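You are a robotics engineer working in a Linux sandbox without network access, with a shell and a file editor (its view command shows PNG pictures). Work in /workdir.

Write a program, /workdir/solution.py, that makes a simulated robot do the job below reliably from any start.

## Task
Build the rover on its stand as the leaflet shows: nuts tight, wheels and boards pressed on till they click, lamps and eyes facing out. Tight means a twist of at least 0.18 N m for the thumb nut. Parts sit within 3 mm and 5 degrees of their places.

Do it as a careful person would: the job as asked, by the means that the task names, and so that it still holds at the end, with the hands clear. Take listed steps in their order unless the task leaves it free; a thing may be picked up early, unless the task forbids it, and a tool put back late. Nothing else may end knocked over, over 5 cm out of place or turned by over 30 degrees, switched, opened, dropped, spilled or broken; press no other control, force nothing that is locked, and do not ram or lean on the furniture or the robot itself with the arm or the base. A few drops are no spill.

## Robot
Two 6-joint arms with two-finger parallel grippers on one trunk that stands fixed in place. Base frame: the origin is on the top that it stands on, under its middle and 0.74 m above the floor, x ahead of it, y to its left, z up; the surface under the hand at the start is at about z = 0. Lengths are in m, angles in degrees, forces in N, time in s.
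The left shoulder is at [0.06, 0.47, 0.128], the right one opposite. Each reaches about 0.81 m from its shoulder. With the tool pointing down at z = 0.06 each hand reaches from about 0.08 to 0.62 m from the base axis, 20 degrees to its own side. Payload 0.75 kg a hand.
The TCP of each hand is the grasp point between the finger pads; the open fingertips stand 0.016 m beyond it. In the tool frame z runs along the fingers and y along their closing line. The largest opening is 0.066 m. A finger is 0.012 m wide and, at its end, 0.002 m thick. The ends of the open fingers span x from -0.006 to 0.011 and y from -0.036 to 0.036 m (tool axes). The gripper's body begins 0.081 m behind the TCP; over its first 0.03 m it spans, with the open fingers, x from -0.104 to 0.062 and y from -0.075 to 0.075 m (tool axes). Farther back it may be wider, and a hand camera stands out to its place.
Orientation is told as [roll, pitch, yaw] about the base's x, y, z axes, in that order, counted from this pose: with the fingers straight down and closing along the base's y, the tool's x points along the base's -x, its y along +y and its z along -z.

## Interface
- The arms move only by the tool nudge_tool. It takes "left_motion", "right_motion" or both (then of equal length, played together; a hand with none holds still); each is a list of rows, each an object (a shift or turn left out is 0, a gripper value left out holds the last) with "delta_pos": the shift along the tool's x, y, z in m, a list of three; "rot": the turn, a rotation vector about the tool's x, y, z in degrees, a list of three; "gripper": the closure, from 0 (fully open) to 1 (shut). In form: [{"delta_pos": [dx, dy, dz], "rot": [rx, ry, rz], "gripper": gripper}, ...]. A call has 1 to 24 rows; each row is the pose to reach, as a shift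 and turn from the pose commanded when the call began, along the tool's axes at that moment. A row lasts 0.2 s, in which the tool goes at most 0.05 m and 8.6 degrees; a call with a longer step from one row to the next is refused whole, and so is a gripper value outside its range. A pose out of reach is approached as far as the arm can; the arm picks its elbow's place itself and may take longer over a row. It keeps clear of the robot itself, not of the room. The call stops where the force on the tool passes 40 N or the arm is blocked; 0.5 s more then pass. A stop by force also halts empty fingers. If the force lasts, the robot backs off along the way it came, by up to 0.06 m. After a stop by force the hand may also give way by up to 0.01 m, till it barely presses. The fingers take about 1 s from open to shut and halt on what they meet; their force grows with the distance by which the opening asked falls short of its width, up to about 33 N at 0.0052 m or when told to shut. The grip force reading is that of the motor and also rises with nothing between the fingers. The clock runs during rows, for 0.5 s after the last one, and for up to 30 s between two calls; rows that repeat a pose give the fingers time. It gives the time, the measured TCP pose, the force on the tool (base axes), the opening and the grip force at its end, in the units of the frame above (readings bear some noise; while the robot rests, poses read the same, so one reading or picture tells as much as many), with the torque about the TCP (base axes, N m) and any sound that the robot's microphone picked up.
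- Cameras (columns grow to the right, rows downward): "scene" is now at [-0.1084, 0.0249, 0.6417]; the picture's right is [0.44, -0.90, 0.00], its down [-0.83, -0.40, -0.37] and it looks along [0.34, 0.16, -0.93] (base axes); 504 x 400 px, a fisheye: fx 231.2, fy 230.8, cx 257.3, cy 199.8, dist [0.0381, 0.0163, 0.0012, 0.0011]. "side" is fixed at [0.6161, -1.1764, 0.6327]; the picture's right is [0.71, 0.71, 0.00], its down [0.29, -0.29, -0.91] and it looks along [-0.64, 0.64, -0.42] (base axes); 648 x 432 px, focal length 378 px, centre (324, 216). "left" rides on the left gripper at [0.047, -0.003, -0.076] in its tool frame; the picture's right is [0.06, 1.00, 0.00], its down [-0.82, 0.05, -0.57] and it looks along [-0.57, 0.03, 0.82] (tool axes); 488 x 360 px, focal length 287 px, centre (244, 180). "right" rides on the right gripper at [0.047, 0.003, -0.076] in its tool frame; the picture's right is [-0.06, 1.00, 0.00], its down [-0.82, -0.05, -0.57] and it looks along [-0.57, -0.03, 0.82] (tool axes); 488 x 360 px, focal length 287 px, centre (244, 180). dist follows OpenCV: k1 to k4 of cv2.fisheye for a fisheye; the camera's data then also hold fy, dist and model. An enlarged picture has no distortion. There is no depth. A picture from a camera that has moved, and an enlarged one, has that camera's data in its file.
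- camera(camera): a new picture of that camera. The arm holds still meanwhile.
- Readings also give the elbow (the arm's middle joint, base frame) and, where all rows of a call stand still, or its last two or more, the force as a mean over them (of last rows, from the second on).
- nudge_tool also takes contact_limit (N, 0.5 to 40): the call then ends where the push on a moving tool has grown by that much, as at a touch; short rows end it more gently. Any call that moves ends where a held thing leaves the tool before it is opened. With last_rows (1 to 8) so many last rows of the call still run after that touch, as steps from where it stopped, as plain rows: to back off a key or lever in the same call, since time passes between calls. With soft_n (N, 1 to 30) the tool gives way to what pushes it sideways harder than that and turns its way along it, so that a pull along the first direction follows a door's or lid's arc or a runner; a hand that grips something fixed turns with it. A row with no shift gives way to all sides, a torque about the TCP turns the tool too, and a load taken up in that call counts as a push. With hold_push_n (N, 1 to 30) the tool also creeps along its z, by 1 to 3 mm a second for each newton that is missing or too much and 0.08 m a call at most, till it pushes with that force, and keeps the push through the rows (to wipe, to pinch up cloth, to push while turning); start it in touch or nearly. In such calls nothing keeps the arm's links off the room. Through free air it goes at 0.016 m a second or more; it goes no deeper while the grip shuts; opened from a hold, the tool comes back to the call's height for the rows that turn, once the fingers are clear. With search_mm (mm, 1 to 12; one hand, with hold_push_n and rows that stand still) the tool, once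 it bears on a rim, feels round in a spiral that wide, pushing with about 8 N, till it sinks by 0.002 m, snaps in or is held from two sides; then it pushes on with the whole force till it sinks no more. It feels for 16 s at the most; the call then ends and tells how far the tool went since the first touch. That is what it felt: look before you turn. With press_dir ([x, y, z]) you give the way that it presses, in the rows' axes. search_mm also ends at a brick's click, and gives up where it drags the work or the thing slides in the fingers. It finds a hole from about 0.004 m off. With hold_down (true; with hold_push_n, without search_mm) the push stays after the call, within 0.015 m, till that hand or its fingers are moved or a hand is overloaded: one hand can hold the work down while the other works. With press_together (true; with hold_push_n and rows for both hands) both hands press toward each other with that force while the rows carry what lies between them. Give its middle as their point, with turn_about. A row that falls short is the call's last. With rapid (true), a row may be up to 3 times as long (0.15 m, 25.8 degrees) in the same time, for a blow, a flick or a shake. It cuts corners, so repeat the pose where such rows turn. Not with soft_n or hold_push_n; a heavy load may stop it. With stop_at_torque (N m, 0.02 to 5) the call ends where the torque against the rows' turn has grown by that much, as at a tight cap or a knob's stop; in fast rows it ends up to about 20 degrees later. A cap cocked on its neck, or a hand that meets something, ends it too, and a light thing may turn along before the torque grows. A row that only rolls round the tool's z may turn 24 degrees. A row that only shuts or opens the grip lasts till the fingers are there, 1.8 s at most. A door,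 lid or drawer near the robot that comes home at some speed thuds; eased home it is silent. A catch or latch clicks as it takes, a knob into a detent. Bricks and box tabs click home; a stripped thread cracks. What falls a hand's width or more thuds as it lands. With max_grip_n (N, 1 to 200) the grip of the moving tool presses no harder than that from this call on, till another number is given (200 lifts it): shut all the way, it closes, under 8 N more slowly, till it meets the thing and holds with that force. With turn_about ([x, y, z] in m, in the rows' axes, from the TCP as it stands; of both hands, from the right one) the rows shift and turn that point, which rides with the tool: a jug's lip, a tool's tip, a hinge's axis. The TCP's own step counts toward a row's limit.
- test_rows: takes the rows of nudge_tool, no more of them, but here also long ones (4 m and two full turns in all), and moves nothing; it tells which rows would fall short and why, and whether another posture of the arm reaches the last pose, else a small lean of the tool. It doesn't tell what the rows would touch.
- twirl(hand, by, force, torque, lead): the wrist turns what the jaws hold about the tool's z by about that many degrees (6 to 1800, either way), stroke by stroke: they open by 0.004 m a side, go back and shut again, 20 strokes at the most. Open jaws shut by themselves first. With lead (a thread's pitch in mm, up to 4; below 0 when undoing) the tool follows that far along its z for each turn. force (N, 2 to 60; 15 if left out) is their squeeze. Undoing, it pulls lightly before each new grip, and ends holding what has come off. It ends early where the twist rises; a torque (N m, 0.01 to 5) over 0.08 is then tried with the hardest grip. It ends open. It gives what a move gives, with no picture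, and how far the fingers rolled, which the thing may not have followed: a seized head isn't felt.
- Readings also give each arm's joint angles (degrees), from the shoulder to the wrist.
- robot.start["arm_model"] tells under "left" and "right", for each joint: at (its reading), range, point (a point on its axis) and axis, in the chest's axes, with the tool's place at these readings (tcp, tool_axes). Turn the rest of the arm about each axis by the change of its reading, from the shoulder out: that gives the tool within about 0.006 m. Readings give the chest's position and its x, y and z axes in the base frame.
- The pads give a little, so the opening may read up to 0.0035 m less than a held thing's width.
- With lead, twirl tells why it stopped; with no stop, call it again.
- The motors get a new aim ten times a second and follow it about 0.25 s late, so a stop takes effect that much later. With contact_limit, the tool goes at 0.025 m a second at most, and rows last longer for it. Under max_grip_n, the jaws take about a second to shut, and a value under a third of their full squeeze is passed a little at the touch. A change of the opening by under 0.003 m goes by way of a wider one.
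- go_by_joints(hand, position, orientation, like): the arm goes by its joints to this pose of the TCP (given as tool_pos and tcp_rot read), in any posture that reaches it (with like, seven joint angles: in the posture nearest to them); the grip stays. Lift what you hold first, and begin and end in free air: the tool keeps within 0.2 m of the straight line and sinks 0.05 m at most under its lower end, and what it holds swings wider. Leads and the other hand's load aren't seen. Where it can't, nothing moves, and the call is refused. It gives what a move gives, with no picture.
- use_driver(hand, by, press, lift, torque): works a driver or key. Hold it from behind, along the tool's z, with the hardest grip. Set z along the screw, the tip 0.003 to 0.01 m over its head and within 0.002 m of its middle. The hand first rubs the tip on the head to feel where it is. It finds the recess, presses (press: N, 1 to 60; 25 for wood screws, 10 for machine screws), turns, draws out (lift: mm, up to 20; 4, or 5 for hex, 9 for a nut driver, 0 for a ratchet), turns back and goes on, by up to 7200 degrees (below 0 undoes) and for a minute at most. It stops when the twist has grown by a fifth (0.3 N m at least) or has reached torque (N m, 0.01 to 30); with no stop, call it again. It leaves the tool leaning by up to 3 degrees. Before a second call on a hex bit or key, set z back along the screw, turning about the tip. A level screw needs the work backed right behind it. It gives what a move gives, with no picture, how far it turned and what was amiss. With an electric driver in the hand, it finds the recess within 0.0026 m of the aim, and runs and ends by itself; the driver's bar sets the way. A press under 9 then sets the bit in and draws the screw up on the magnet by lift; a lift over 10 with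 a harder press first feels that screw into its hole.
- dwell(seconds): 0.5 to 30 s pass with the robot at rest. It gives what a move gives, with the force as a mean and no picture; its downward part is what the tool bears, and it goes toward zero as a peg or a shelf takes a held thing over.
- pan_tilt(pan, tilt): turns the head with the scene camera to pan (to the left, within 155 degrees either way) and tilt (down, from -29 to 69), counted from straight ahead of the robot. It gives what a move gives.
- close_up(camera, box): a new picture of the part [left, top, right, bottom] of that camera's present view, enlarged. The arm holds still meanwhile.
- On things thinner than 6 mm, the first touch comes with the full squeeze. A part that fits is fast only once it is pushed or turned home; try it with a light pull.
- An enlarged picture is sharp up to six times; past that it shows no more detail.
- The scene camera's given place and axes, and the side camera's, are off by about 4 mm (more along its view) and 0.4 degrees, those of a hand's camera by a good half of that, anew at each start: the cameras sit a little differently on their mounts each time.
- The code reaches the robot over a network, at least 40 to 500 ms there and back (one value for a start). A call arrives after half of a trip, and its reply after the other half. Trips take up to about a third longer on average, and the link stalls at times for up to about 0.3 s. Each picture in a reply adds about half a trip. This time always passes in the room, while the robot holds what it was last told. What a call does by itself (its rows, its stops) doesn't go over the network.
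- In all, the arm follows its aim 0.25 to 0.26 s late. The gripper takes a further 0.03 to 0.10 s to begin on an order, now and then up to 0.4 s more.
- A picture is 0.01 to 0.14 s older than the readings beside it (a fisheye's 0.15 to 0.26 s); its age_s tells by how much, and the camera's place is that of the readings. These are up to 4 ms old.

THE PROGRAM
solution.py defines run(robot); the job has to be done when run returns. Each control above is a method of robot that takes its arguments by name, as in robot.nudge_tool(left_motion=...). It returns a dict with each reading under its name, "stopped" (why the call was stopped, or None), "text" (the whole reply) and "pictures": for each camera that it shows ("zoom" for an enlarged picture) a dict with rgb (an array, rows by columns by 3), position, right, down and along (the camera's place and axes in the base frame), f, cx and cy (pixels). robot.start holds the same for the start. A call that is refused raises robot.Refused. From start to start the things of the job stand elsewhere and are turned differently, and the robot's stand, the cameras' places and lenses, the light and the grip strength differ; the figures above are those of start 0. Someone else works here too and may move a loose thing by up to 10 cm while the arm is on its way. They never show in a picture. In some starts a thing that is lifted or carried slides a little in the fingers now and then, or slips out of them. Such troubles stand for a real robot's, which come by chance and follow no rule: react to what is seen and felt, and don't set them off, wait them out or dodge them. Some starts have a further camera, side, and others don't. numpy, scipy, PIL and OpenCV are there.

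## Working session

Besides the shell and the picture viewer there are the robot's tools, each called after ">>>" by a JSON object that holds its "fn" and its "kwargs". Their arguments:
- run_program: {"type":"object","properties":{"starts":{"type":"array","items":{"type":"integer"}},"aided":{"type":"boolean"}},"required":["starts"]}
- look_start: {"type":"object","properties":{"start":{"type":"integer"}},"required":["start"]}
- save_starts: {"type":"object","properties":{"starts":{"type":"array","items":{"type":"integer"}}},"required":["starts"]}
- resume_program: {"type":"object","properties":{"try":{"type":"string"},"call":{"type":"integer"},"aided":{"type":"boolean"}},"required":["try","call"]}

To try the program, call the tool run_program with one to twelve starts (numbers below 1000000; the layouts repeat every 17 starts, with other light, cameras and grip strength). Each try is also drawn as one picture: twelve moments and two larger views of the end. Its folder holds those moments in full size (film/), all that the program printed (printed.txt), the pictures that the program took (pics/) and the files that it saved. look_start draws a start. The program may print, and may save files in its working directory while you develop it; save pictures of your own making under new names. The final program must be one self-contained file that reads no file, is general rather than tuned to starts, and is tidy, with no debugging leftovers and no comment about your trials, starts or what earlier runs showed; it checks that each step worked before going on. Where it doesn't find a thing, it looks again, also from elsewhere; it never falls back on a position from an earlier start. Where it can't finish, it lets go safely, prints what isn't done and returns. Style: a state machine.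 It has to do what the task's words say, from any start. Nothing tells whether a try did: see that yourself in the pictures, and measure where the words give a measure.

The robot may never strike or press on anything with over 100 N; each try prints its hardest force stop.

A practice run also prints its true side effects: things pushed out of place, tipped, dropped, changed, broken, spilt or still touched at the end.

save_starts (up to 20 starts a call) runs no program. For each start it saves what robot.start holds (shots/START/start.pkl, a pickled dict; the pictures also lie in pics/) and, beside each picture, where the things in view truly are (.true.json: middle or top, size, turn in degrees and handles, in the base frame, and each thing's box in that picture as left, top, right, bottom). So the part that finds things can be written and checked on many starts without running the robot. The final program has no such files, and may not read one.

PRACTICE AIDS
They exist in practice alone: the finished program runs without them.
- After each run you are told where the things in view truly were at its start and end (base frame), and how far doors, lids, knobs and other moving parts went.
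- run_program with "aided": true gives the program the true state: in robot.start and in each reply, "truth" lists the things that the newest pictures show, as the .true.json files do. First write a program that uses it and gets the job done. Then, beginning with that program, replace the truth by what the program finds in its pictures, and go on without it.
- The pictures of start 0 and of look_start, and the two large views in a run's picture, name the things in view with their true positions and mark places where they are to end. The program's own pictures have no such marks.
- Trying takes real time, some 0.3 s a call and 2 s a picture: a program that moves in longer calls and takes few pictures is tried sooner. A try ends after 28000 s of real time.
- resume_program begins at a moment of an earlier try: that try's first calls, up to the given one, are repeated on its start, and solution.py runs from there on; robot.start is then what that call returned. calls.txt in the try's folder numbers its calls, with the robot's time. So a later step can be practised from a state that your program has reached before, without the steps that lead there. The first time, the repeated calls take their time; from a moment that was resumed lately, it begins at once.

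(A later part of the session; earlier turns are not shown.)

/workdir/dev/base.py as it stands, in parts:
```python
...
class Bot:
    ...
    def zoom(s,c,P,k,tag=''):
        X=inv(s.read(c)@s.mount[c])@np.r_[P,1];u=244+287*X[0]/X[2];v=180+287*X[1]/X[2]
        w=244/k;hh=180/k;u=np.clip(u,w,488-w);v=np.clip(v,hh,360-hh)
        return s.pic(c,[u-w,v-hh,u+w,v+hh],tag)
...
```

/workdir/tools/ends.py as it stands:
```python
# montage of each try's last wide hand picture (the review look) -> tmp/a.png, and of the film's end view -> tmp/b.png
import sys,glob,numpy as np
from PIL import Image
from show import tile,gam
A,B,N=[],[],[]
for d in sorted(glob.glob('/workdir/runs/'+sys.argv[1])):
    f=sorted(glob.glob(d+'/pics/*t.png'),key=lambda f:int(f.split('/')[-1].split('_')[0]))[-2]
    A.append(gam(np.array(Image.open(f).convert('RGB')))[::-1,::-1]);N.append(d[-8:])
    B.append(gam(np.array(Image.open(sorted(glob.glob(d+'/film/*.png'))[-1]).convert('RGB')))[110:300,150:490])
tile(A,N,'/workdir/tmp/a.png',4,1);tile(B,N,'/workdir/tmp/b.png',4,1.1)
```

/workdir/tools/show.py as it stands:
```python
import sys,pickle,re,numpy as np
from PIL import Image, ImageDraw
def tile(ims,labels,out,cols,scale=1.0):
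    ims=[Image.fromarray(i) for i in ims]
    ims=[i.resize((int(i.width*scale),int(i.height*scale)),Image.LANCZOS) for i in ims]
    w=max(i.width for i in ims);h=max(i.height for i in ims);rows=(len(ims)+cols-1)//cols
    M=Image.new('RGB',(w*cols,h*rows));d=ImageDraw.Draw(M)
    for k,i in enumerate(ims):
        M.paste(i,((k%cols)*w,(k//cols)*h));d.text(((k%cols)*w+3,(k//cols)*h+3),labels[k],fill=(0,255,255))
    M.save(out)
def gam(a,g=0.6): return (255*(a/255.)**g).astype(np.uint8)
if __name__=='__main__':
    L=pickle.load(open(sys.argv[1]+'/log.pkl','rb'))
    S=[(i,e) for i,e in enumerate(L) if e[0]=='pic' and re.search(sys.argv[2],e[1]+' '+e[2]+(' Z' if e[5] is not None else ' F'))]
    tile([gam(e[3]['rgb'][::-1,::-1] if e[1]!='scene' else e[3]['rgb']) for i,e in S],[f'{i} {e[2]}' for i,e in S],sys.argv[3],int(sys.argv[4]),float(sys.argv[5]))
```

>>> {"fn": "run_program", "kwargs": {"starts": [134,136,137,138,139,140,141,142,143,144,145,146]}}

```text
start 134: the program ran to its end; ended at 1506 s after 1320 calls; force stops 0; side effects: none; picture: runs/045_start134/film.png
truly, at the start (base frame, m): build stand middle [0.175, -0.045, 0.02], turned -86.0 degrees; rover chassis middle [0.176, 0.29, 0.04], turned -82.0 degrees; battery pack middle [0.032, 0.287, 0.019], turned -82.0 degrees; rover deck middle [0.189, 0.188, 0.019], turned -82.0 degrees; range finder middle [0.07, -0.308, 0.018], turned -92.0 degrees; drive motor middle [0.23, -0.26, 0.015], turned -2.0 degrees; deck spacer middle [0.019, 0.206, 0.021], turned -82.0 degrees; light bar middle [0.025, -0.207, 0.013], turned 178.0 degrees; drive motor middle [0.231, -0.198, 0.015], turned -2.0 degrees; deck spacer middle [0.026, 0.155, 0.021], turned -82.0 degrees; light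 bar middle [0.022, -0.297, 0.013], turned 178.0 degrees; drive wheel middle [0.137, -0.327, 0.034], turned -2.0 degrees; drive wheel middle [0.227, -0.33, 0.034], turned -2.0 degrees; thumb nut middle [0.067, 0.213, 0.011], turned -82.0 degrees; thumb nut middle [0.074, 0.161, 0.011], turned -82.0 degrees; computer module middle [0.144, -0.186, 0.012], turned -92.0 degrees
truly, at the end (base frame, m): build stand middle [0.175, -0.045, 0.02], turned -86.0 degrees; rover chassis middle [0.178, -0.044, 0.049], turned -86.0 degrees; battery pack middle [0.175, -0.044, 0.049], turned -86.0 degrees; rover deck middle [0.168, -0.045, 0.073], turned -86.0 degrees; range finder middle [0.095, -0.049, 0.085], turned -87.0 degrees; drive motor middle [0.182, -0.007, 0.045], turned 4.0 degrees; light bar middle [0.173, -0.02, 0.08], turned 94.0 degrees; drive motor middle [0.187, -0.08, 0.045], turned 4.0 degrees; deck spacer middle [0.229, -0.041, 0.051], turned -86.0 degrees; light bar middle [0.176, -0.068, 0.08], turned -86.0 degrees; drive wheel middle [0.159, 0.008, 0.045], turned 4.0 degrees; drive wheel middle [0.167, -0.098, 0.045], turned 4.0 degrees; thumb nut middle [0.121, -0.048, 0.079], turned -123.0 degrees; thumb nut middle [0.229, -0.041, 0.079], turned -117.0 degrees; computer module middle [0.175, -0.044, 0.08], turned -86.0 degrees; driver shield middle [0.175, -0.044, 0.091], turned -86.0 degrees
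Heard at the right wheel: snap.
Heard at the left wheel: snap.
The rear nut is tight at 0.33 N m.
The front nut is tight at 0.33 N m.
Heard at the computer: snap.
Heard at the green board: snap, pop.
Heard at the computer: snap.
Heard at the purple board: snap, pop, pop, snap.
Heard at the computer: snap, pop.
Heard at the computer: snap.
Heard at the blue board: snap.
The rover is built.

start 136: the program ran to its end; ended at 1354 s after 1211 calls; force stops 0; side effects: none; picture: runs/045_start136/film.png
truly, at the start (base frame, m): build stand middle [0.198, -0.036, 0.02], turned -124.0 degrees; rover chassis middle [0.183, 0.283, 0.04], turned -98.0 degrees; battery pack middle [0.044, 0.32, 0.019], turned -98.0 degrees; rover deck middle [0.167, 0.181, 0.019], turned -98.0 degrees; range finder middle [0.074, -0.323, 0.018], turned -92.0 degrees; drive motor middle [0.234, -0.275, 0.015], turned -2.0 degrees; deck spacer middle [0.009, 0.246, 0.021], turned -98.0 degrees; light bar middle [0.03, -0.221, 0.013], turned 178.0 degrees; drive motor middle [0.236, -0.213, 0.015], turned -2.0 degrees; deck spacer middle [0.002, 0.195, 0.021], turned -98.0 degrees; light bar middle [0.027, -0.311, 0.013], turned 178.0 degrees; drive wheel middle [0.141, -0.341, 0.034], turned -2.0 degrees; drive wheel middle [0.231, -0.345, 0.034], turned -2.0 degrees; thumb nut middle [0.057, 0.239, 0.011], turned -98.0 degrees; thumb nut middle [0.049, 0.188, 0.011], turned -98.0 degrees; computer module middle [0.148, -0.201, 0.012], turned -92.0 degrees
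truly, at the end (base frame, m): build stand middle [0.214, 0.025, 0.02], turned -128.0 degrees; rover chassis middle [0.217, 0.023, 0.049], turned -128.0 degrees; battery pack middle [0.215, 0.025, 0.049], turned 53.0 degrees; rover deck middle [0.209, 0.03, 0.073], turned -128.0 degrees; range finder middle [0.151, 0.074, 0.085], turned -128.0 degrees; drive motor middle [0.244, 0.049, 0.045], turned -37.0 degrees; light bar middle [0.229, 0.045, 0.08], turned 52.0 degrees; drive motor middle [0.199, -0.009, 0.045], turned -37.0 degrees; light bar middle [0.199, 0.006, 0.08], turned -128.0 degrees; drive wheel middle [0.237, 0.075, 0.045], turned -37.0 degrees; drive wheel middle [0.172, -0.009, 0.045], turned -37.0 degrees; thumb nut middle [0.172, 0.058, 0.079], turned -160.0 degrees; thumb nut middle [0.257, -0.008, 0.079], turned -159.0 degrees; computer module middle [0.214, 0.026, 0.08], turned -128.0 degrees; driver shield middle [0.214, 0.026, 0.091], turned -128.0 degrees; tilt module middle [0.2, 0.037, 0.099], turned -128.0 degrees
Setback (acquaint, chassis): the hand does not see what it should
Heard at the right wheel: snap.
Heard at the left wheel: snap.
The rear nut is tight at 0.31 N m.
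The front nut is tight at 0.32 N m.
Heard at the computer: snap.
Heard at the green board: snap, pop.
Heard at the computer: snap.
Heard at the purple board: snap.
Heard at the blue board: snap.
The rover is built.

start 137: the program ran to its end; ended at 1558 s after 1270 calls; force stops 0; side effects: none; picture: runs/045_start137/film.png
truly, at the start (base frame, m): build stand middle [0.176, -0.01, 0.02], turned -86.0 degrees; rover chassis middle [0.186, 0.279, 0.04], turned -99.0 degrees; battery pack middle [0.047, 0.317, 0.019], turned -99.0 degrees; rover deck middle [0.168, 0.177, 0.019], turned -99.0 degrees; range finder middle [0.077, -0.324, 0.018], turned -81.0 degrees; drive motor middle [0.226, -0.247, 0.015], turned 9.0 degrees; deck spacer middle [0.011, 0.244, 0.021], turned -99.0 degrees; light bar middle [0.015, -0.232, 0.013], turned -171.0 degrees; drive motor middle [0.216, -0.186, 0.015], turned 9.0 degrees; deck spacer middle [0.003, 0.192, 0.021], turned -99.0 degrees; light bar middle [0.029, -0.321, 0.013], turned -171.0 degrees; drive wheel middle [0.147, -0.33, 0.034], turned 9.0 degrees; drive wheel middle [0.236, -0.316, 0.034], turned 9.0 degrees; thumb nut middle [0.059, 0.236, 0.011], turned -99.0 degrees; thumb nut middle [0.051, 0.185, 0.011], turned -99.0 degrees; computer module middle [0.128, -0.19, 0.012], turned -81.0 degrees
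truly, at the end (base frame, m): build stand middle [0.176, -0.011, 0.02], turned -86.0 degrees; rover chassis middle [0.179, -0.011, 0.049], turned -86.0 degrees; battery pack middle [0.176, -0.012, 0.049], turned -86.0 degrees; rover deck middle [0.17, -0.012, 0.073], turned -86.0 degrees; range finder middle [0.097, -0.017, 0.085], turned -86.0 degrees; drive motor middle [0.183, 0.026, 0.045], turned 4.0 degrees; light bar middle [0.175, 0.013, 0.08], turned 94.0 degrees; drive motor middle [0.188, -0.047, 0.045], turned 4.0 degrees; light bar middle [0.178, -0.035, 0.08], turned -86.0 degrees; drive wheel middle [0.16, 0.041, 0.045], turned 4.0 degrees; drive wheel middle [0.168, -0.065, 0.045], turned 4.0 degrees; thumb nut middle [0.122, -0.015, 0.079], turned -112.0 degrees; thumb nut middle [0.23, -0.007, 0.079], turned -117.0 degrees; computer module middle [0.176, -0.011, 0.08], turned -86.0 degrees; driver shield middle [0.176, -0.011, 0.091], turned -86.0 degrees; tilt module middle [0.158, -0.012, 0.099], turned -86.0 degrees
Setback (inspect, right motor): it sits askew
Heard at the right wheel: snap.
Heard at the left wheel: snap.
The rear nut is tight at 0.30 N m.
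The front nut is tight at 0.29 N m.
Heard at the computer: snap.
Heard at the green board: snap.
Heard at the purple board: snap.
Heard at the blue board: snap.
The rover is built.

start 138: the program ran to its end; ended at 1262 s after 1245 calls; force stops 0; side effects: none; picture: runs/045_start138/film.png
truly, at the start (base frame, m): build stand middle [0.192, 0.02, 0.02], turned -79.0 degrees; rover chassis middle [0.194, 0.277, 0.04], turned -86.0 degrees; battery pack middle [0.05, 0.285, 0.019], turned -86.0 degrees; rover deck middle [0.199, 0.174, 0.019], turned -86.0 degrees; range finder middle [0.075, -0.316, 0.018], turned -93.0 degrees; drive motor middle [0.235, -0.271, 0.015], turned -3.0 degrees; deck spacer middle [0.031, 0.205, 0.021], turned -86.0 degrees; light bar middle [0.032, -0.214, 0.013], turned 177.0 degrees; drive motor middle [0.238, -0.209, 0.015], turned -3.0 degrees; deck spacer middle [0.034, 0.153, 0.021], turned -86.0 degrees; light bar middle [0.028, -0.304, 0.013], turned 177.0 degrees; drive wheel middle [0.142, -0.336, 0.034], turned -3.0 degrees; drive wheel middle [0.232, -0.34, 0.034], turned -3.0 degrees; thumb nut middle [0.079, 0.209, 0.011], turned -86.0 degrees; thumb nut middle [0.082, 0.157, 0.011], turned -86.0 degrees; computer module middle [0.151, -0.195, 0.012], turned -93.0 degrees
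truly, at the end (base frame, m): build stand middle [0.192, 0.021, 0.02], turned -80.0 degrees; rover chassis middle [0.195, 0.021, 0.049], turned -79.0 degrees; battery pack middle [0.193, 0.02, 0.049], turned -79.0 degrees; rover deck middle [0.185, 0.019, 0.073], turned -80.0 degrees; range finder middle [0.114, 0.006, 0.085], turned -80.0 degrees; drive motor middle [0.195, 0.057, 0.045], turned 11.0 degrees; deck spacer middle [0.139, 0.01, 0.051], turned -80.0 degrees; light bar middle [0.188, 0.044, 0.08], turned 101.0 degrees; drive motor middle [0.208, -0.014, 0.045], turned 11.0 degrees; deck spacer middle [0.245, 0.03, 0.051], turned -80.0 degrees; light bar middle [0.196, -0.004, 0.08], turned -79.0 degrees; drive wheel middle [0.171, 0.07, 0.045], turned 11.0 degrees; drive wheel middle [0.191, -0.034, 0.045], turned 11.0 degrees; thumb nut middle [0.139, 0.01, 0.079], turned -166.0 degrees; thumb nut middle [0.245, 0.03, 0.079], turned -111.0 degrees; computer module middle [0.192, 0.02, 0.08], turned -79.0 degrees
Heard at the right wheel: snap.
Heard at the left wheel: snap.
The rear nut is tight at 0.29 N m.
The front nut is tight at 0.31 N m.
Heard at the computer: snap.
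Heard at the green board: snap, pop.
Heard at the computer: snap.
Heard at the purple board: snap, pop, pop, snap.
Heard at the green board: snap.
Heard at the blue board: snap.
The rover is built.

start 139: the program ran to its end; ended at 1527 s after 1254 calls; force stops 0; side effects: none; picture: runs/045_start139/film.png
truly, at the start (base frame, m): build stand middle [0.153, -0.048, 0.02], turned -97.0 degrees; rover chassis middle [0.193, 0.282, 0.04], turned -91.0 degrees; battery pack middle [0.051, 0.301, 0.019], turned -91.0 degrees; rover deck middle [0.19, 0.179, 0.019], turned -91.0 degrees; range finder middle [0.061, -0.33, 0.018], turned -93.0 degrees; drive motor middle [0.223, -0.286, 0.015], turned -3.0 degrees; deck spacer middle [0.025, 0.224, 0.021], turned -91.0 degrees; light bar middle [0.02, -0.227, 0.013], turned 177.0 degrees; drive motor middle [0.226, -0.225, 0.015], turned -3.0 degrees; deck spacer middle [0.024, 0.172, 0.021], turned -91.0 degrees; light bar middle [0.014, -0.317, 0.013], turned 177.0 degrees; drive wheel middle [0.128, -0.35, 0.034], turned -3.0 degrees; drive wheel middle [0.218, -0.356, 0.034], turned -3.0 degrees; thumb nut middle [0.073, 0.223, 0.011], turned -91.0 degrees; thumb nut middle [0.072, 0.171, 0.011], turned -91.0 degrees; computer module middle [0.139, -0.21, 0.012], turned -93.0 degrees
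truly, at the end (base frame, m): build stand middle [0.153, -0.047, 0.02], turned -97.0 degrees; rover chassis middle [0.156, -0.047, 0.049], turned -97.0 degrees; battery pack middle [0.153, -0.047, 0.049], turned 83.0 degrees; rover deck middle [0.147, -0.046, 0.073], turned -98.0 degrees; range finder middle [0.075, -0.036, 0.085], turned -97.0 degrees; drive motor middle [0.166, -0.012, 0.045], turned -8.0 degrees; deck spacer middle [0.1, -0.039, 0.051], turned -97.0 degrees; light bar middle [0.157, -0.022, 0.08], turned 82.0 degrees; drive motor middle [0.157, -0.084, 0.045], turned -7.0 degrees; deck spacer middle [0.206, -0.054, 0.051], turned -56.0 degrees; light bar middle [0.151, -0.07, 0.08], turned -97.0 degrees; drive wheel middle [0.148, 0.008, 0.045], turned -8.0 degrees; drive wheel middle [0.134, -0.098, 0.045], turned -7.0 degrees; thumb nut middle [0.099, -0.04, 0.079], turned -179.0 degrees; thumb nut middle [0.206, -0.054, 0.079], turned -165.0 degrees; computer module middle [0.153, -0.046, 0.08], turned -98.0 degrees
Heard at the right wheel: snap.
Heard at the left wheel: snap.
The rear nut is tight at 0.32 N m.
The front nut is tight at 0.30 N m.
Heard at the computer: snap.
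Heard at the green board: snap.
Heard at the purple board: snap, pop, pop, snap.
Heard at the computer: snap.
Heard at the blue board: snap.
The rover is built.

start 140: the program ran to its end; ended at 1401 s after 1307 calls; force stops 0; side effects: none; picture: runs/045_start140/film.png
truly, at the start (base frame, m): build stand middle [0.157, -0.038, 0.02], turned -59.0 degrees; rover chassis middle [0.168, 0.292, 0.04], turned -85.0 degrees; battery pack middle [0.024, 0.296, 0.019], turned -85.0 degrees; rover deck middle [0.176, 0.19, 0.019], turned -85.0 degrees; range finder middle [0.068, -0.327, 0.018], turned -84.0 degrees; drive motor middle [0.221, -0.26, 0.015], turned 6.0 degrees; deck spacer middle [0.007, 0.216, 0.021], turned -85.0 degrees; light bar middle [0.012, -0.232, 0.013], turned -174.0 degrees; drive motor middle [0.215, -0.198, 0.015], turned 6.0 degrees; deck spacer middle [0.012, 0.164, 0.021], turned -85.0 degrees; light bar middle [0.02, -0.322, 0.013], turned -174.0 degrees; drive wheel middle [0.138, -0.337, 0.034], turned 6.0 degrees; drive wheel middle [0.227, -0.329, 0.034], turned 6.0 degrees; thumb nut middle [0.055, 0.221, 0.011], turned -85.0 degrees; thumb nut middle [0.059, 0.169, 0.011], turned -85.0 degrees; computer module middle [0.127, -0.197, 0.012], turned -84.0 degrees
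truly, at the end (base frame, m): build stand middle [0.157, -0.038, 0.02], turned -59.0 degrees; rover chassis middle [0.16, -0.036, 0.049], turned -59.0 degrees; rover deck middle [0.151, -0.041, 0.073], turned -60.0 degrees; range finder middle [0.087, -0.077, 0.085], turned -59.0 degrees; drive motor middle [0.147, -0.001, 0.045], turned 31.0 degrees; light bar middle [0.144, -0.017, 0.08], turned 120.0 degrees; drive motor middle [0.183, -0.064, 0.045], turned 31.0 degrees; light bar middle [0.169, -0.058, 0.08], turned -59.0 degrees; drive wheel middle [0.12, 0.002, 0.045], turned 31.0 degrees; drive wheel middle [0.174, -0.089, 0.045], turned 31.0 degrees; thumb nut middle [0.111, -0.065, 0.079], turned -95.0 degrees; thumb nut middle [0.204, -0.01, 0.079], turned -91.0 degrees; computer module middle [0.156, -0.037, 0.08], turned -60.0 degrees; driver shield middle [0.156, -0.037, 0.091], turned -60.0 degrees; tilt module middle [0.141, -0.046, 0.099], turned -60.0 degrees; radio module middle [0.172, -0.028, 0.099], turned -60.0 degrees
Heard at the right wheel: snap.
Heard at the left wheel: snap.
Setback (inspect, battery): it sits askew
The rear nut is tight at 0.33 N m.
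The front nut is tight at 0.35 N m.
Heard at the computer: snap.
Heard at the green board: snap, pop.
Heard at the computer: snap.
Heard at the purple board: snap, pop.
Heard at the computer: snap.
Heard at the blue board: snap.
The rover is built.

start 141: the program ran to its end; ended at 1767 s after 1260 calls; force stops 0; side effects: none; picture: runs/045_start141/film.png
truly, at the start (base frame, m): build stand middle [0.199, 0.023, 0.02], turned -101.0 degrees; rover chassis middle [0.168, 0.283, 0.04], turned -91.0 degrees; battery pack middle [0.025, 0.304, 0.019], turned -91.0 degrees; rover deck middle [0.164, 0.18, 0.019], turned -91.0 degrees; range finder middle [0.078, -0.324, 0.018], turned -89.0 degrees; drive motor middle [0.235, -0.268, 0.015], turned 1.0 degrees; deck spacer middle [-0.001, 0.226, 0.021], turned -91.0 degrees; light bar middle [0.028, -0.225, 0.013], turned -179.0 degrees; drive motor middle [0.234, -0.206, 0.015], turned 1.0 degrees; deck spacer middle [-0.002, 0.174, 0.021], turned -91.0 degrees; light bar middle [0.03, -0.315, 0.013], turned -179.0 degrees; drive wheel middle [0.146, -0.339, 0.034], turned 1.0 degrees; drive wheel middle [0.236, -0.338, 0.034], turned 1.0 degrees; thumb nut middle [0.047, 0.225, 0.011], turned -91.0 degrees; thumb nut middle [0.046, 0.173, 0.011], turned -91.0 degrees; computer module middle [0.145, -0.198, 0.012], turned -89.0 degrees
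truly, at the end (base frame, m): build stand middle [0.192, 0.021, 0.02], turned -103.0 degrees; rover chassis middle [0.195, 0.02, 0.049], turned -103.0 degrees; battery pack middle [0.192, 0.02, 0.049], turned -103.0 degrees; rover deck middle [0.185, 0.023, 0.073], turned -103.0 degrees; range finder middle [0.114, 0.04, 0.085], turned -104.0 degrees; drive motor middle [0.209, 0.054, 0.045], turned -13.0 degrees; deck spacer middle [0.139, 0.034, 0.051], turned -103.0 degrees; light bar middle [0.197, 0.045, 0.08], turned 77.0 degrees; drive motor middle [0.193, -0.017, 0.045], turned -13.0 degrees; deck spacer middle [0.244, 0.009, 0.051], turned -103.0 degrees; light bar middle [0.186, -0.002, 0.08], turned -103.0 degrees; drive wheel middle [0.193, 0.075, 0.045], turned -13.0 degrees; drive wheel middle [0.168, -0.028, 0.045], turned -13.0 degrees; thumb nut middle [0.139, 0.033, 0.079], turned 170.0 degrees; thumb nut middle [0.244, 0.009, 0.079], turned -135.0 degrees; computer module middle [0.191, 0.022, 0.08], turned -103.0 degrees
Setback (acquaint, chassis): the hand does not see what it should
Setback (bring, chassis): stopped in row 8 (left hand): the held thing left the tool; the commanded pose is now the measured one
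Heard at the right wheel: snap.
Heard at the left wheel: snap.
The rear nut is tight at 0.31 N m.
The front nut is tight at 0.34 N m.
Heard at the computer: snap.
Heard at the green board: snap.
Heard at the purple board: snap.
Heard at the blue board: snap.
The rover is built.

start 142: the program ran to its end; ended at 1499 s after 1246 calls; force stops 0; side effects: none; picture: runs/045_start142/film.png
truly, at the start (base frame, m): build stand middle [0.159, 0.02, 0.02], turned -71.0 degrees; rover chassis middle [0.193, 0.276, 0.04], turned -88.0 degrees; battery pack middle [0.049, 0.287, 0.019], turned -88.0 degrees; rover deck middle [0.195, 0.173, 0.019], turned -88.0 degrees; range finder middle [0.057, -0.309, 0.018], turned -99.0 degrees; drive motor middle [0.222, -0.283, 0.015], turned -9.0 degrees; deck spacer middle [0.028, 0.209, 0.021], turned -88.0 degrees; light bar middle [0.026, -0.202, 0.013], turned 171.0 degrees; drive motor middle [0.232, -0.222, 0.015], turned -9.0 degrees; deck spacer middle [0.03, 0.157, 0.021], turned -88.0 degrees; light bar middle [0.011, -0.291, 0.013], turned 171.0 degrees; drive wheel middle [0.121, -0.336, 0.034], turned -9.0 degrees; drive wheel middle [0.21, -0.351, 0.034], turned -9.0 degrees; thumb nut middle [0.076, 0.21, 0.011], turned -88.0 degrees; thumb nut middle [0.078, 0.159, 0.011], turned -88.0 degrees; computer module middle [0.146, -0.198, 0.012], turned -99.0 degrees
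truly, at the end (base frame, m): build stand middle [0.159, 0.02, 0.02], turned -71.0 degrees; rover chassis middle [0.162, 0.021, 0.049], turned -72.0 degrees; battery pack middle [0.159, 0.019, 0.049], turned -72.0 degrees; rover deck middle [0.152, 0.018, 0.073], turned -72.0 degrees; range finder middle [0.083, -0.004, 0.085], turned -72.0 degrees; drive motor middle [0.157, 0.057, 0.045], turned 18.0 degrees; deck spacer middle [0.107, 0.004, 0.051], turned -71.0 degrees; light bar middle [0.151, 0.043, 0.08], turned 108.0 degrees; drive motor middle [0.179, -0.012, 0.045], turned 18.0 degrees; light bar middle [0.166, -0.003, 0.08], turned -72.0 degrees; drive wheel middle [0.131, 0.067, 0.045], turned 18.0 degrees; drive wheel middle [0.164, -0.035, 0.045], turned 18.0 degrees; thumb nut middle [0.108, 0.003, 0.079], turned -103.0 degrees; thumb nut middle [0.21, 0.037, 0.079], turned -101.0 degrees; computer module middle [0.159, 0.02, 0.08], turned -72.0 degrees; driver shield middle [0.159, 0.02, 0.091], turned -72.0 degrees
Heard at the right wheel: snap.
Heard at the left wheel: snap.
The rear nut is tight at 0.32 N m.
The front nut is tight at 0.30 N m.
Heard at the computer: snap.
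Heard at the green board: snap, pop.
Heard at the computer: snap.
Heard at the purple board: snap, pop, pop, snap.
Heard at the green board: snap.
Heard at the blue board: snap.
Setback (inspect, range finder): it sits askew
The rover is built.

start 143: the program ran to its end; ended at 1301 s after 1260 calls; force stops 0; side effects: none; picture: runs/045_start143/film.png
truly, at the start (base frame, m): build stand middle [0.188, -0.049, 0.02], turned -98.0 degrees; rover chassis middle [0.173, 0.282, 0.04], turned -92.0 degrees; battery pack middle [0.031, 0.304, 0.019], turned -92.0 degrees; rover deck middle [0.168, 0.179, 0.019], turned -92.0 degrees; range finder middle [0.087, -0.326, 0.018], turned -89.0 degrees; drive motor middle [0.244, -0.27, 0.015], turned 1.0 degrees; deck spacer middle [0.004, 0.227, 0.021], turned -92.0 degrees; light bar middle [0.037, -0.228, 0.013], turned -179.0 degrees; drive motor middle [0.243, -0.208, 0.015], turned 1.0 degrees; deck spacer middle [0.002, 0.175, 0.021], turned -92.0 degrees; light bar middle [0.039, -0.318, 0.013], turned -179.0 degrees; drive wheel middle [0.155, -0.341, 0.034], turned 1.0 degrees; drive wheel middle [0.245, -0.34, 0.034], turned 1.0 degrees; thumb nut middle [0.052, 0.225, 0.011], turned -92.0 degrees; thumb nut middle [0.05, 0.173, 0.011], turned -92.0 degrees; computer module middle [0.155, -0.201, 0.012], turned -89.0 degrees
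truly, at the end (base frame, m): build stand middle [0.188, -0.049, 0.02], turned -99.0 degrees; rover chassis middle [0.191, -0.05, 0.049], turned -99.0 degrees; battery pack middle [0.188, -0.049, 0.049], turned 82.0 degrees; rover deck middle [0.181, -0.048, 0.073], turned -99.0 degrees; range finder middle [0.109, -0.037, 0.085], turned -99.0 degrees; drive motor middle [0.203, -0.015, 0.045], turned -8.0 degrees; light bar middle [0.192, -0.025, 0.08], turned 81.0 degrees; drive motor middle [0.192, -0.087, 0.045], turned -8.0 degrees; deck spacer middle [0.241, -0.058, 0.051], turned -71.0 degrees; light bar middle [0.184, -0.073, 0.08], turned -99.0 degrees; drive wheel middle [0.184, 0.005, 0.045], turned -8.0 degrees; drive wheel middle [0.169, -0.1, 0.045], turned -8.0 degrees; thumb nut middle [0.135, -0.042, 0.079], turned -170.0 degrees; thumb nut middle [0.242, -0.058, 0.079], turned -175.0 degrees; computer module middle [0.188, -0.049, 0.08], turned -99.0 degrees; driver shield middle [0.188, -0.049, 0.091], turned -99.0 degrees
Heard at the right wheel: snap.
Heard at the left wheel: snap.
The rear nut is tight at 0.36 N m.
The front nut is tight at 0.32 N m.
Heard at the computer: snap.
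Heard at the green board: snap.
Heard at the purple board: snap, pop.
Heard at the computer: snap.
Heard at the blue board: snap.
The rover is built.

start 144: the program ran to its end; ended at 1308 s after 1191 calls; force stops 0; side effects: none; picture: runs/045_start144/film.png
truly, at the start (base frame, m): build stand middle [0.196, 0.0, 0.02], turned -75.0 degrees; rover chassis middle [0.195, 0.277, 0.04], turned -95.0 degrees; battery pack middle [0.054, 0.307, 0.019], turned -95.0 degrees; rover deck middle [0.184, 0.174, 0.019], turned -95.0 degrees; range finder middle [0.079, -0.333, 0.018], turned -93.0 degrees; drive motor middle [0.24, -0.288, 0.015], turned -3.0 degrees; deck spacer middle [0.023, 0.232, 0.021], turned -95.0 degrees; light bar middle [0.036, -0.23, 0.013], turned 177.0 degrees; drive motor middle [0.243, -0.226, 0.015], turned -3.0 degrees; deck spacer middle [0.018, 0.18, 0.021], turned -95.0 degrees; light bar middle [0.032, -0.32, 0.013], turned 177.0 degrees; drive wheel middle [0.146, -0.353, 0.034], turned -3.0 degrees; drive wheel middle [0.235, -0.358, 0.034], turned -3.0 degrees; thumb nut middle [0.071, 0.227, 0.011], turned -95.0 degrees; thumb nut middle [0.066, 0.175, 0.011], turned -95.0 degrees; computer module middle [0.155, -0.212, 0.012], turned -93.0 degrees
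truly, at the end (base frame, m): build stand middle [0.196, 0.001, 0.02], turned -76.0 degrees; rover chassis middle [0.199, 0.002, 0.049], turned -76.0 degrees; battery pack middle [0.196, 0.001, 0.049], turned -76.0 degrees; rover deck middle [0.189, 0.0, 0.073], turned -76.0 degrees; range finder middle [0.119, -0.017, 0.085], turned -76.0 degrees; drive motor middle [0.196, 0.038, 0.045], turned 14.0 degrees; light bar middle [0.19, 0.025, 0.08], turned 104.0 degrees; drive motor middle [0.214, -0.032, 0.045], turned 15.0 degrees; light bar middle [0.201, -0.022, 0.08], turned -76.0 degrees; drive wheel middle [0.171, 0.05, 0.045], turned 14.0 degrees; drive wheel middle [0.198, -0.054, 0.045], turned 15.0 degrees; thumb nut middle [0.144, -0.012, 0.079], turned -169.0 degrees; thumb nut middle [0.248, 0.014, 0.079], turned -108.0 degrees; computer module middle [0.196, 0.001, 0.08], turned -76.0 degrees; driver shield middle [0.196, 0.001, 0.091], turned -77.0 degrees; tilt module middle [0.178, -0.003, 0.099], turned -76.0 degrees
Heard at the right wheel: snap.
Heard at the left wheel: snap.
The rear nut is tight at 0.32 N m.
The front nut is tight at 0.34 N m.
Heard at the computer: snap.
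Heard at the green board: snap.
Heard at the purple board: snap.
Heard at the blue board: snap.
The rover is built.

start 145: the program ran to its end; ended at 1143 s after 1147 calls; force stops 0; side effects: none; picture: runs/045_start145/film.png
truly, at the start (base frame, m): build stand middle [0.198, 0.017, 0.02], turned -102.0 degrees; rover chassis middle [0.179, 0.304, 0.04], turned -86.0 degrees; battery pack middle [0.035, 0.312, 0.019], turned -86.0 degrees; rover deck middle [0.184, 0.201, 0.019], turned -86.0 degrees; range finder middle [0.064, -0.326, 0.018], turned -94.0 degrees; drive motor middle [0.225, -0.284, 0.015], turned -4.0 degrees; deck spacer middle [0.016, 0.232, 0.021], turned -86.0 degrees; light bar middle [0.023, -0.223, 0.013], turned 176.0 degrees; drive motor middle [0.229, -0.222, 0.015], turned -4.0 degrees; deck spacer middle [0.02, 0.18, 0.021], turned -86.0 degrees; light bar middle [0.017, -0.312, 0.013], turned 176.0 degrees; drive wheel middle [0.13, -0.347, 0.034], turned -4.0 degrees; drive wheel middle [0.22, -0.353, 0.034], turned -4.0 degrees; thumb nut middle [0.064, 0.235, 0.011], turned -86.0 degrees; thumb nut middle [0.068, 0.183, 0.011], turned -86.0 degrees; computer module middle [0.142, -0.206, 0.012], turned -94.0 degrees
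truly, at the end (base frame, m): build stand middle [0.198, 0.017, 0.02], turned -102.0 degrees; rover chassis middle [0.201, 0.016, 0.049], turned -103.0 degrees; battery pack middle [0.198, 0.017, 0.049], turned 77.0 degrees; rover deck middle [0.191, 0.018, 0.073], turned -103.0 degrees; range finder middle [0.12, 0.035, 0.085], turned -103.0 degrees; drive motor middle [0.215, 0.05, 0.045], turned -13.0 degrees; deck spacer middle [0.145, 0.028, 0.051], turned -103.0 degrees; light bar middle [0.203, 0.04, 0.08], turned 77.0 degrees; drive motor middle [0.199, -0.021, 0.045], turned -12.0 degrees; deck spacer middle [0.25, 0.005, 0.051], turned -103.0 degrees; light bar middle [0.192, -0.007, 0.08], turned -103.0 degrees; drive wheel middle [0.198, 0.071, 0.045], turned -13.0 degrees; drive wheel middle [0.175, -0.033, 0.045], turned -12.0 degrees; thumb nut middle [0.145, 0.029, 0.079], turned -137.0 degrees; thumb nut middle [0.251, 0.005, 0.079], turned -133.0 degrees; computer module middle [0.197, 0.017, 0.08], turned -103.0 degrees
Heard at the right wheel: snap.
Heard at the left wheel: snap.
The rear nut is tight at 0.30 N m.
The front nut is tight at 0.35 N m.
Heard at the computer: snap.
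Heard at the green board: snap.
Heard at the purple board: snap, pop, pop, snap.
Heard at the green board: snap.
Heard at the blue board: snap.
The rover is built.

start 146: the program ran to its end; ended at 1123 s after 1137 calls; force stops 0; side effects: none; picture: runs/045_start146/film.png
truly, at the start (base frame, m): build stand middle [0.168, -0.039, 0.02], turned -70.0 degrees; rover chassis middle [0.191, 0.297, 0.04], turned -90.0 degrees; battery pack middle [0.048, 0.314, 0.019], turned -90.0 degrees; rover deck middle [0.189, 0.194, 0.019], turned -90.0 degrees; range finder middle [0.088, -0.326, 0.018], turned -90.0 degrees; drive motor middle [0.247, -0.273, 0.015], turned 0.0 degrees; deck spacer middle [0.024, 0.236, 0.021], turned -90.0 degrees; light bar middle [0.041, -0.226, 0.013], turned -180.0 degrees; drive motor middle [0.247, -0.211, 0.015], turned 0.0 degrees; deck spacer middle [0.024, 0.184, 0.021], turned -90.0 degrees; light bar middle [0.041, -0.316, 0.013], turned -180.0 degrees; drive wheel middle [0.156, -0.342, 0.034], turned 0.0 degrees; drive wheel middle [0.246, -0.342, 0.034], turned 0.0 degrees; thumb nut middle [0.072, 0.236, 0.011], turned -90.0 degrees; thumb nut middle [0.072, 0.184, 0.011], turned -90.0 degrees; computer module middle [0.159, -0.201, 0.012], turned -90.0 degrees
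truly, at the end (base frame, m): build stand middle [0.168, -0.039, 0.02], turned -70.0 degrees; rover chassis middle [0.171, -0.038, 0.049], turned -70.0 degrees; battery pack middle [0.169, -0.039, 0.049], turned -70.0 degrees; rover deck middle [0.163, -0.041, 0.073], turned -70.0 degrees; range finder middle [0.093, -0.065, 0.085], turned -70.0 degrees; drive motor middle [0.165, -0.002, 0.045], turned 20.0 degrees; light bar middle [0.161, -0.015, 0.08], turned 110.0 degrees; drive motor middle [0.19, -0.07, 0.045], turned 20.0 degrees; light bar middle [0.177, -0.061, 0.08], turned -70.0 degrees; drive wheel middle [0.139, 0.007, 0.045], turned 20.0 degrees; drive wheel middle [0.176, -0.093, 0.045], turned 20.0 degrees; thumb nut middle [0.118, -0.057, 0.079], turned -105.0 degrees; thumb nut middle [0.219, -0.02, 0.079], turned -99.0 degrees; computer module middle [0.169, -0.039, 0.08], turned -70.0 degrees; driver shield middle [0.169, -0.039, 0.091], turned -70.0 degrees; tilt module middle [0.152, -0.045, 0.099], turned -70.0 degrees
Heard at the right wheel: snap.
Heard at the left wheel: snap.
The rear nut is tight at 0.29 N m.
The front nut is tight at 0.34 N m.
Heard at the computer: snap.
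Heard at the green board: snap.
Heard at the purple board: snap.
Heard at the blue board: snap.
The rover is built.
```

```bash
cd /workdir; cd tools; python3 ends.py '045_start*'; cat > ends2.py <<'EOF'
# last look at the range finder (inspect) for each try -> tmp/b.png
import sys,glob,numpy as np
from PIL import Image
from show import tile,gam
A,N=[],[]
for d in sorted(glob.glob('/workdir/runs/'+sys.argv[1])):
    f=sorted(glob.glob(d+'/pics/*zoom.png'),key=lambda f:int(f.split('/')[-1].split('_')[0]))[-1]
    A.append(gam(np.array(Image.open(f).convert('RGB')))[::-1,::-1]);N.append(d[-8:])
tile(A,N,'/workdir/tmp/b.png',4,.6)
EOF
python3 ends2.py '045_start*'
```

```text
(no output)
```

View /workdir/tmp/a.png

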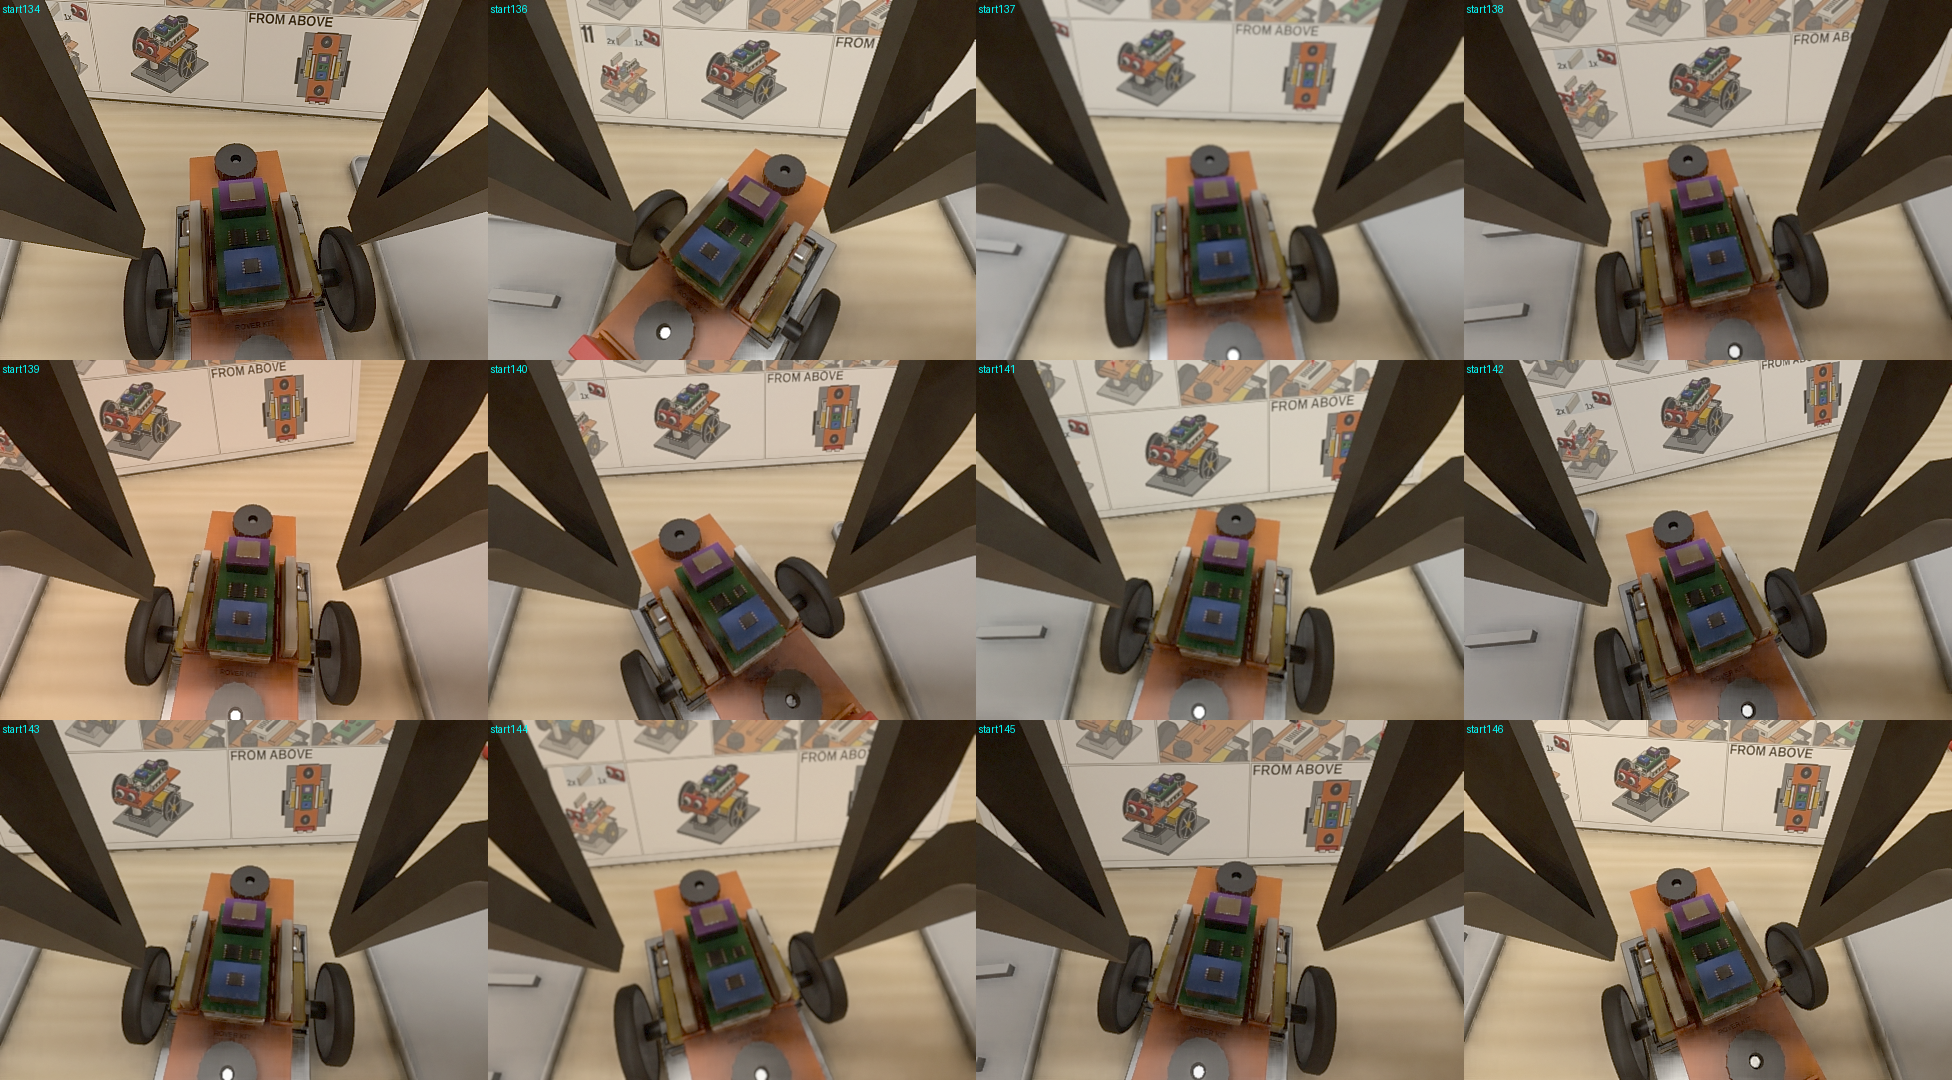

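View /workdir/tmp/b.png

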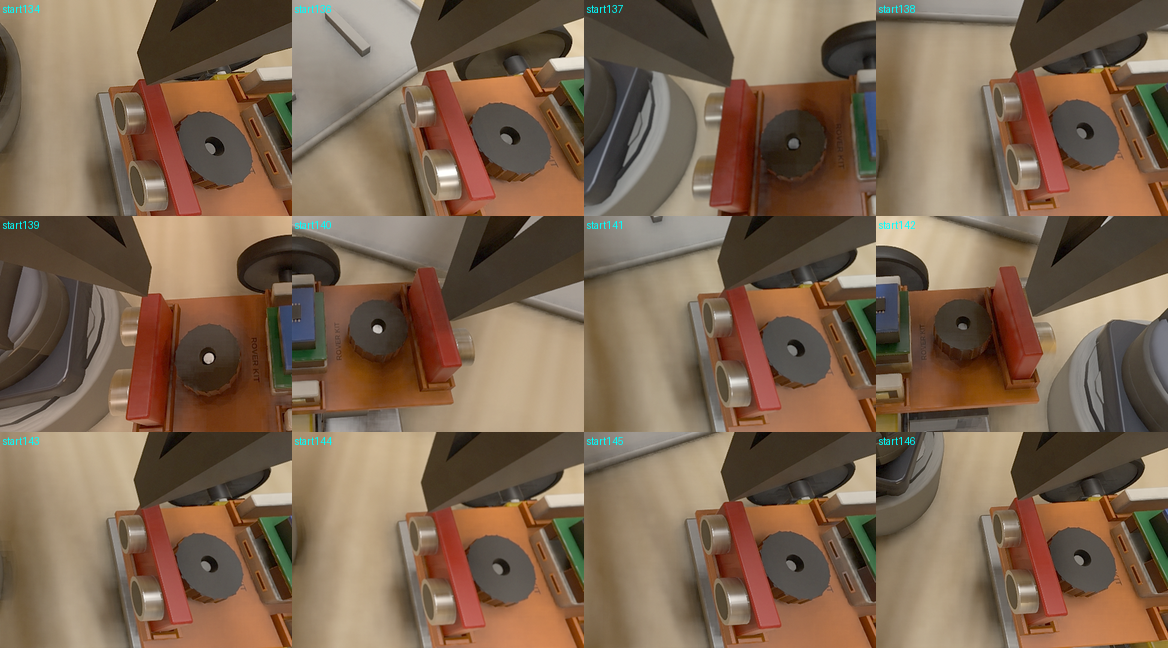

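```bash
cd /workdir/tools; python3 - <<'EOF'
import glob,numpy as np
from PIL import Image
from show import tile,gam
fs=sorted(glob.glob('/workdir/runs/045_start140/pics/*left.png'),key=lambda f:int(f.split('/')[-1].split('_')[0]))
fs=[f for f in fs if 395<int(f.split('/')[-1].split('_')[0])<500][::2]
tile([gam(np.array(Image.open(f).convert('RGB')))[::-1,::-1] for f in fs],[f.split('/')[-1] for f in fs],'/workdir/tmp/a.png',5,.6)
EOF
cd ..; python3 -m pyflakes solution.py 2>&1 | head; grep -n "open(\|pickle\|imwrite\|start [0-9]\|TODO" solution.py; head -30 solution.py
```

```text
python3.13: No module named pyflakes
"""Builds the rover on its stand, in the order of the leaflet.

The kit's shapes are fitted to the edges in the cameras' pictures: the head finds the trays and
the stand, and each hand's camera tells where that hand truly is and how a part sits in it.
`Job`, at the end of the file, is the state machine that takes each part to its seat.
"""

import copy
import re
from contextlib import suppress
from dataclasses import dataclass, replace
from itertools import product
from operator import itemgetter

import cv2
import numpy as np
from scipy.spatial import ConvexHull
from scipy.spatial.transform import Rotation


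# ---------------------------------------------------------------- geometry
# Lengths are in mm and angles in degrees; a pose is a 4 x 4 matrix.

def shift(x=0.0, y=0.0, z=0.0):
    pose = np.eye(4)
    pose[:3, 3] = x, y, z
    return pose


def turn(x=0.0, y=0.0, z=0.0):
```

View /workdir/tmp/a.png

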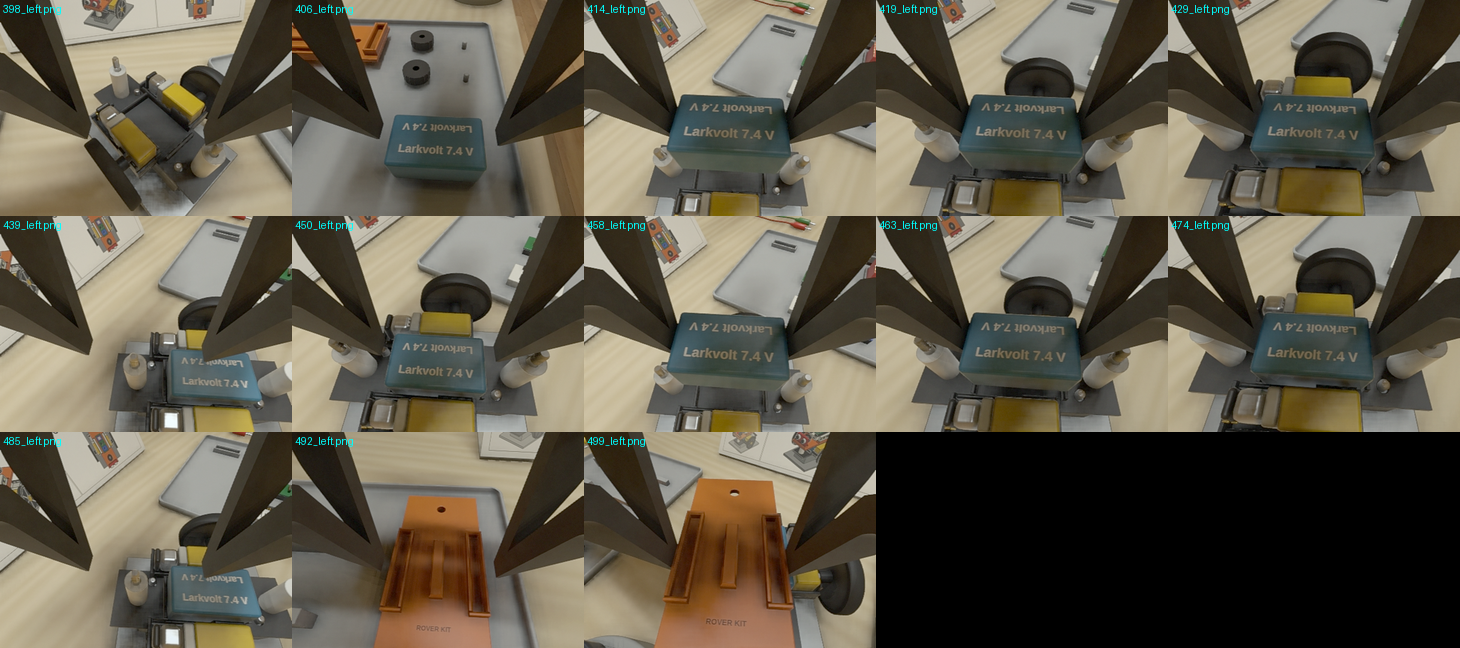

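```bash
cd /workdir; cmp solution.py old/solution_045.py
```

```text
(no output)
```

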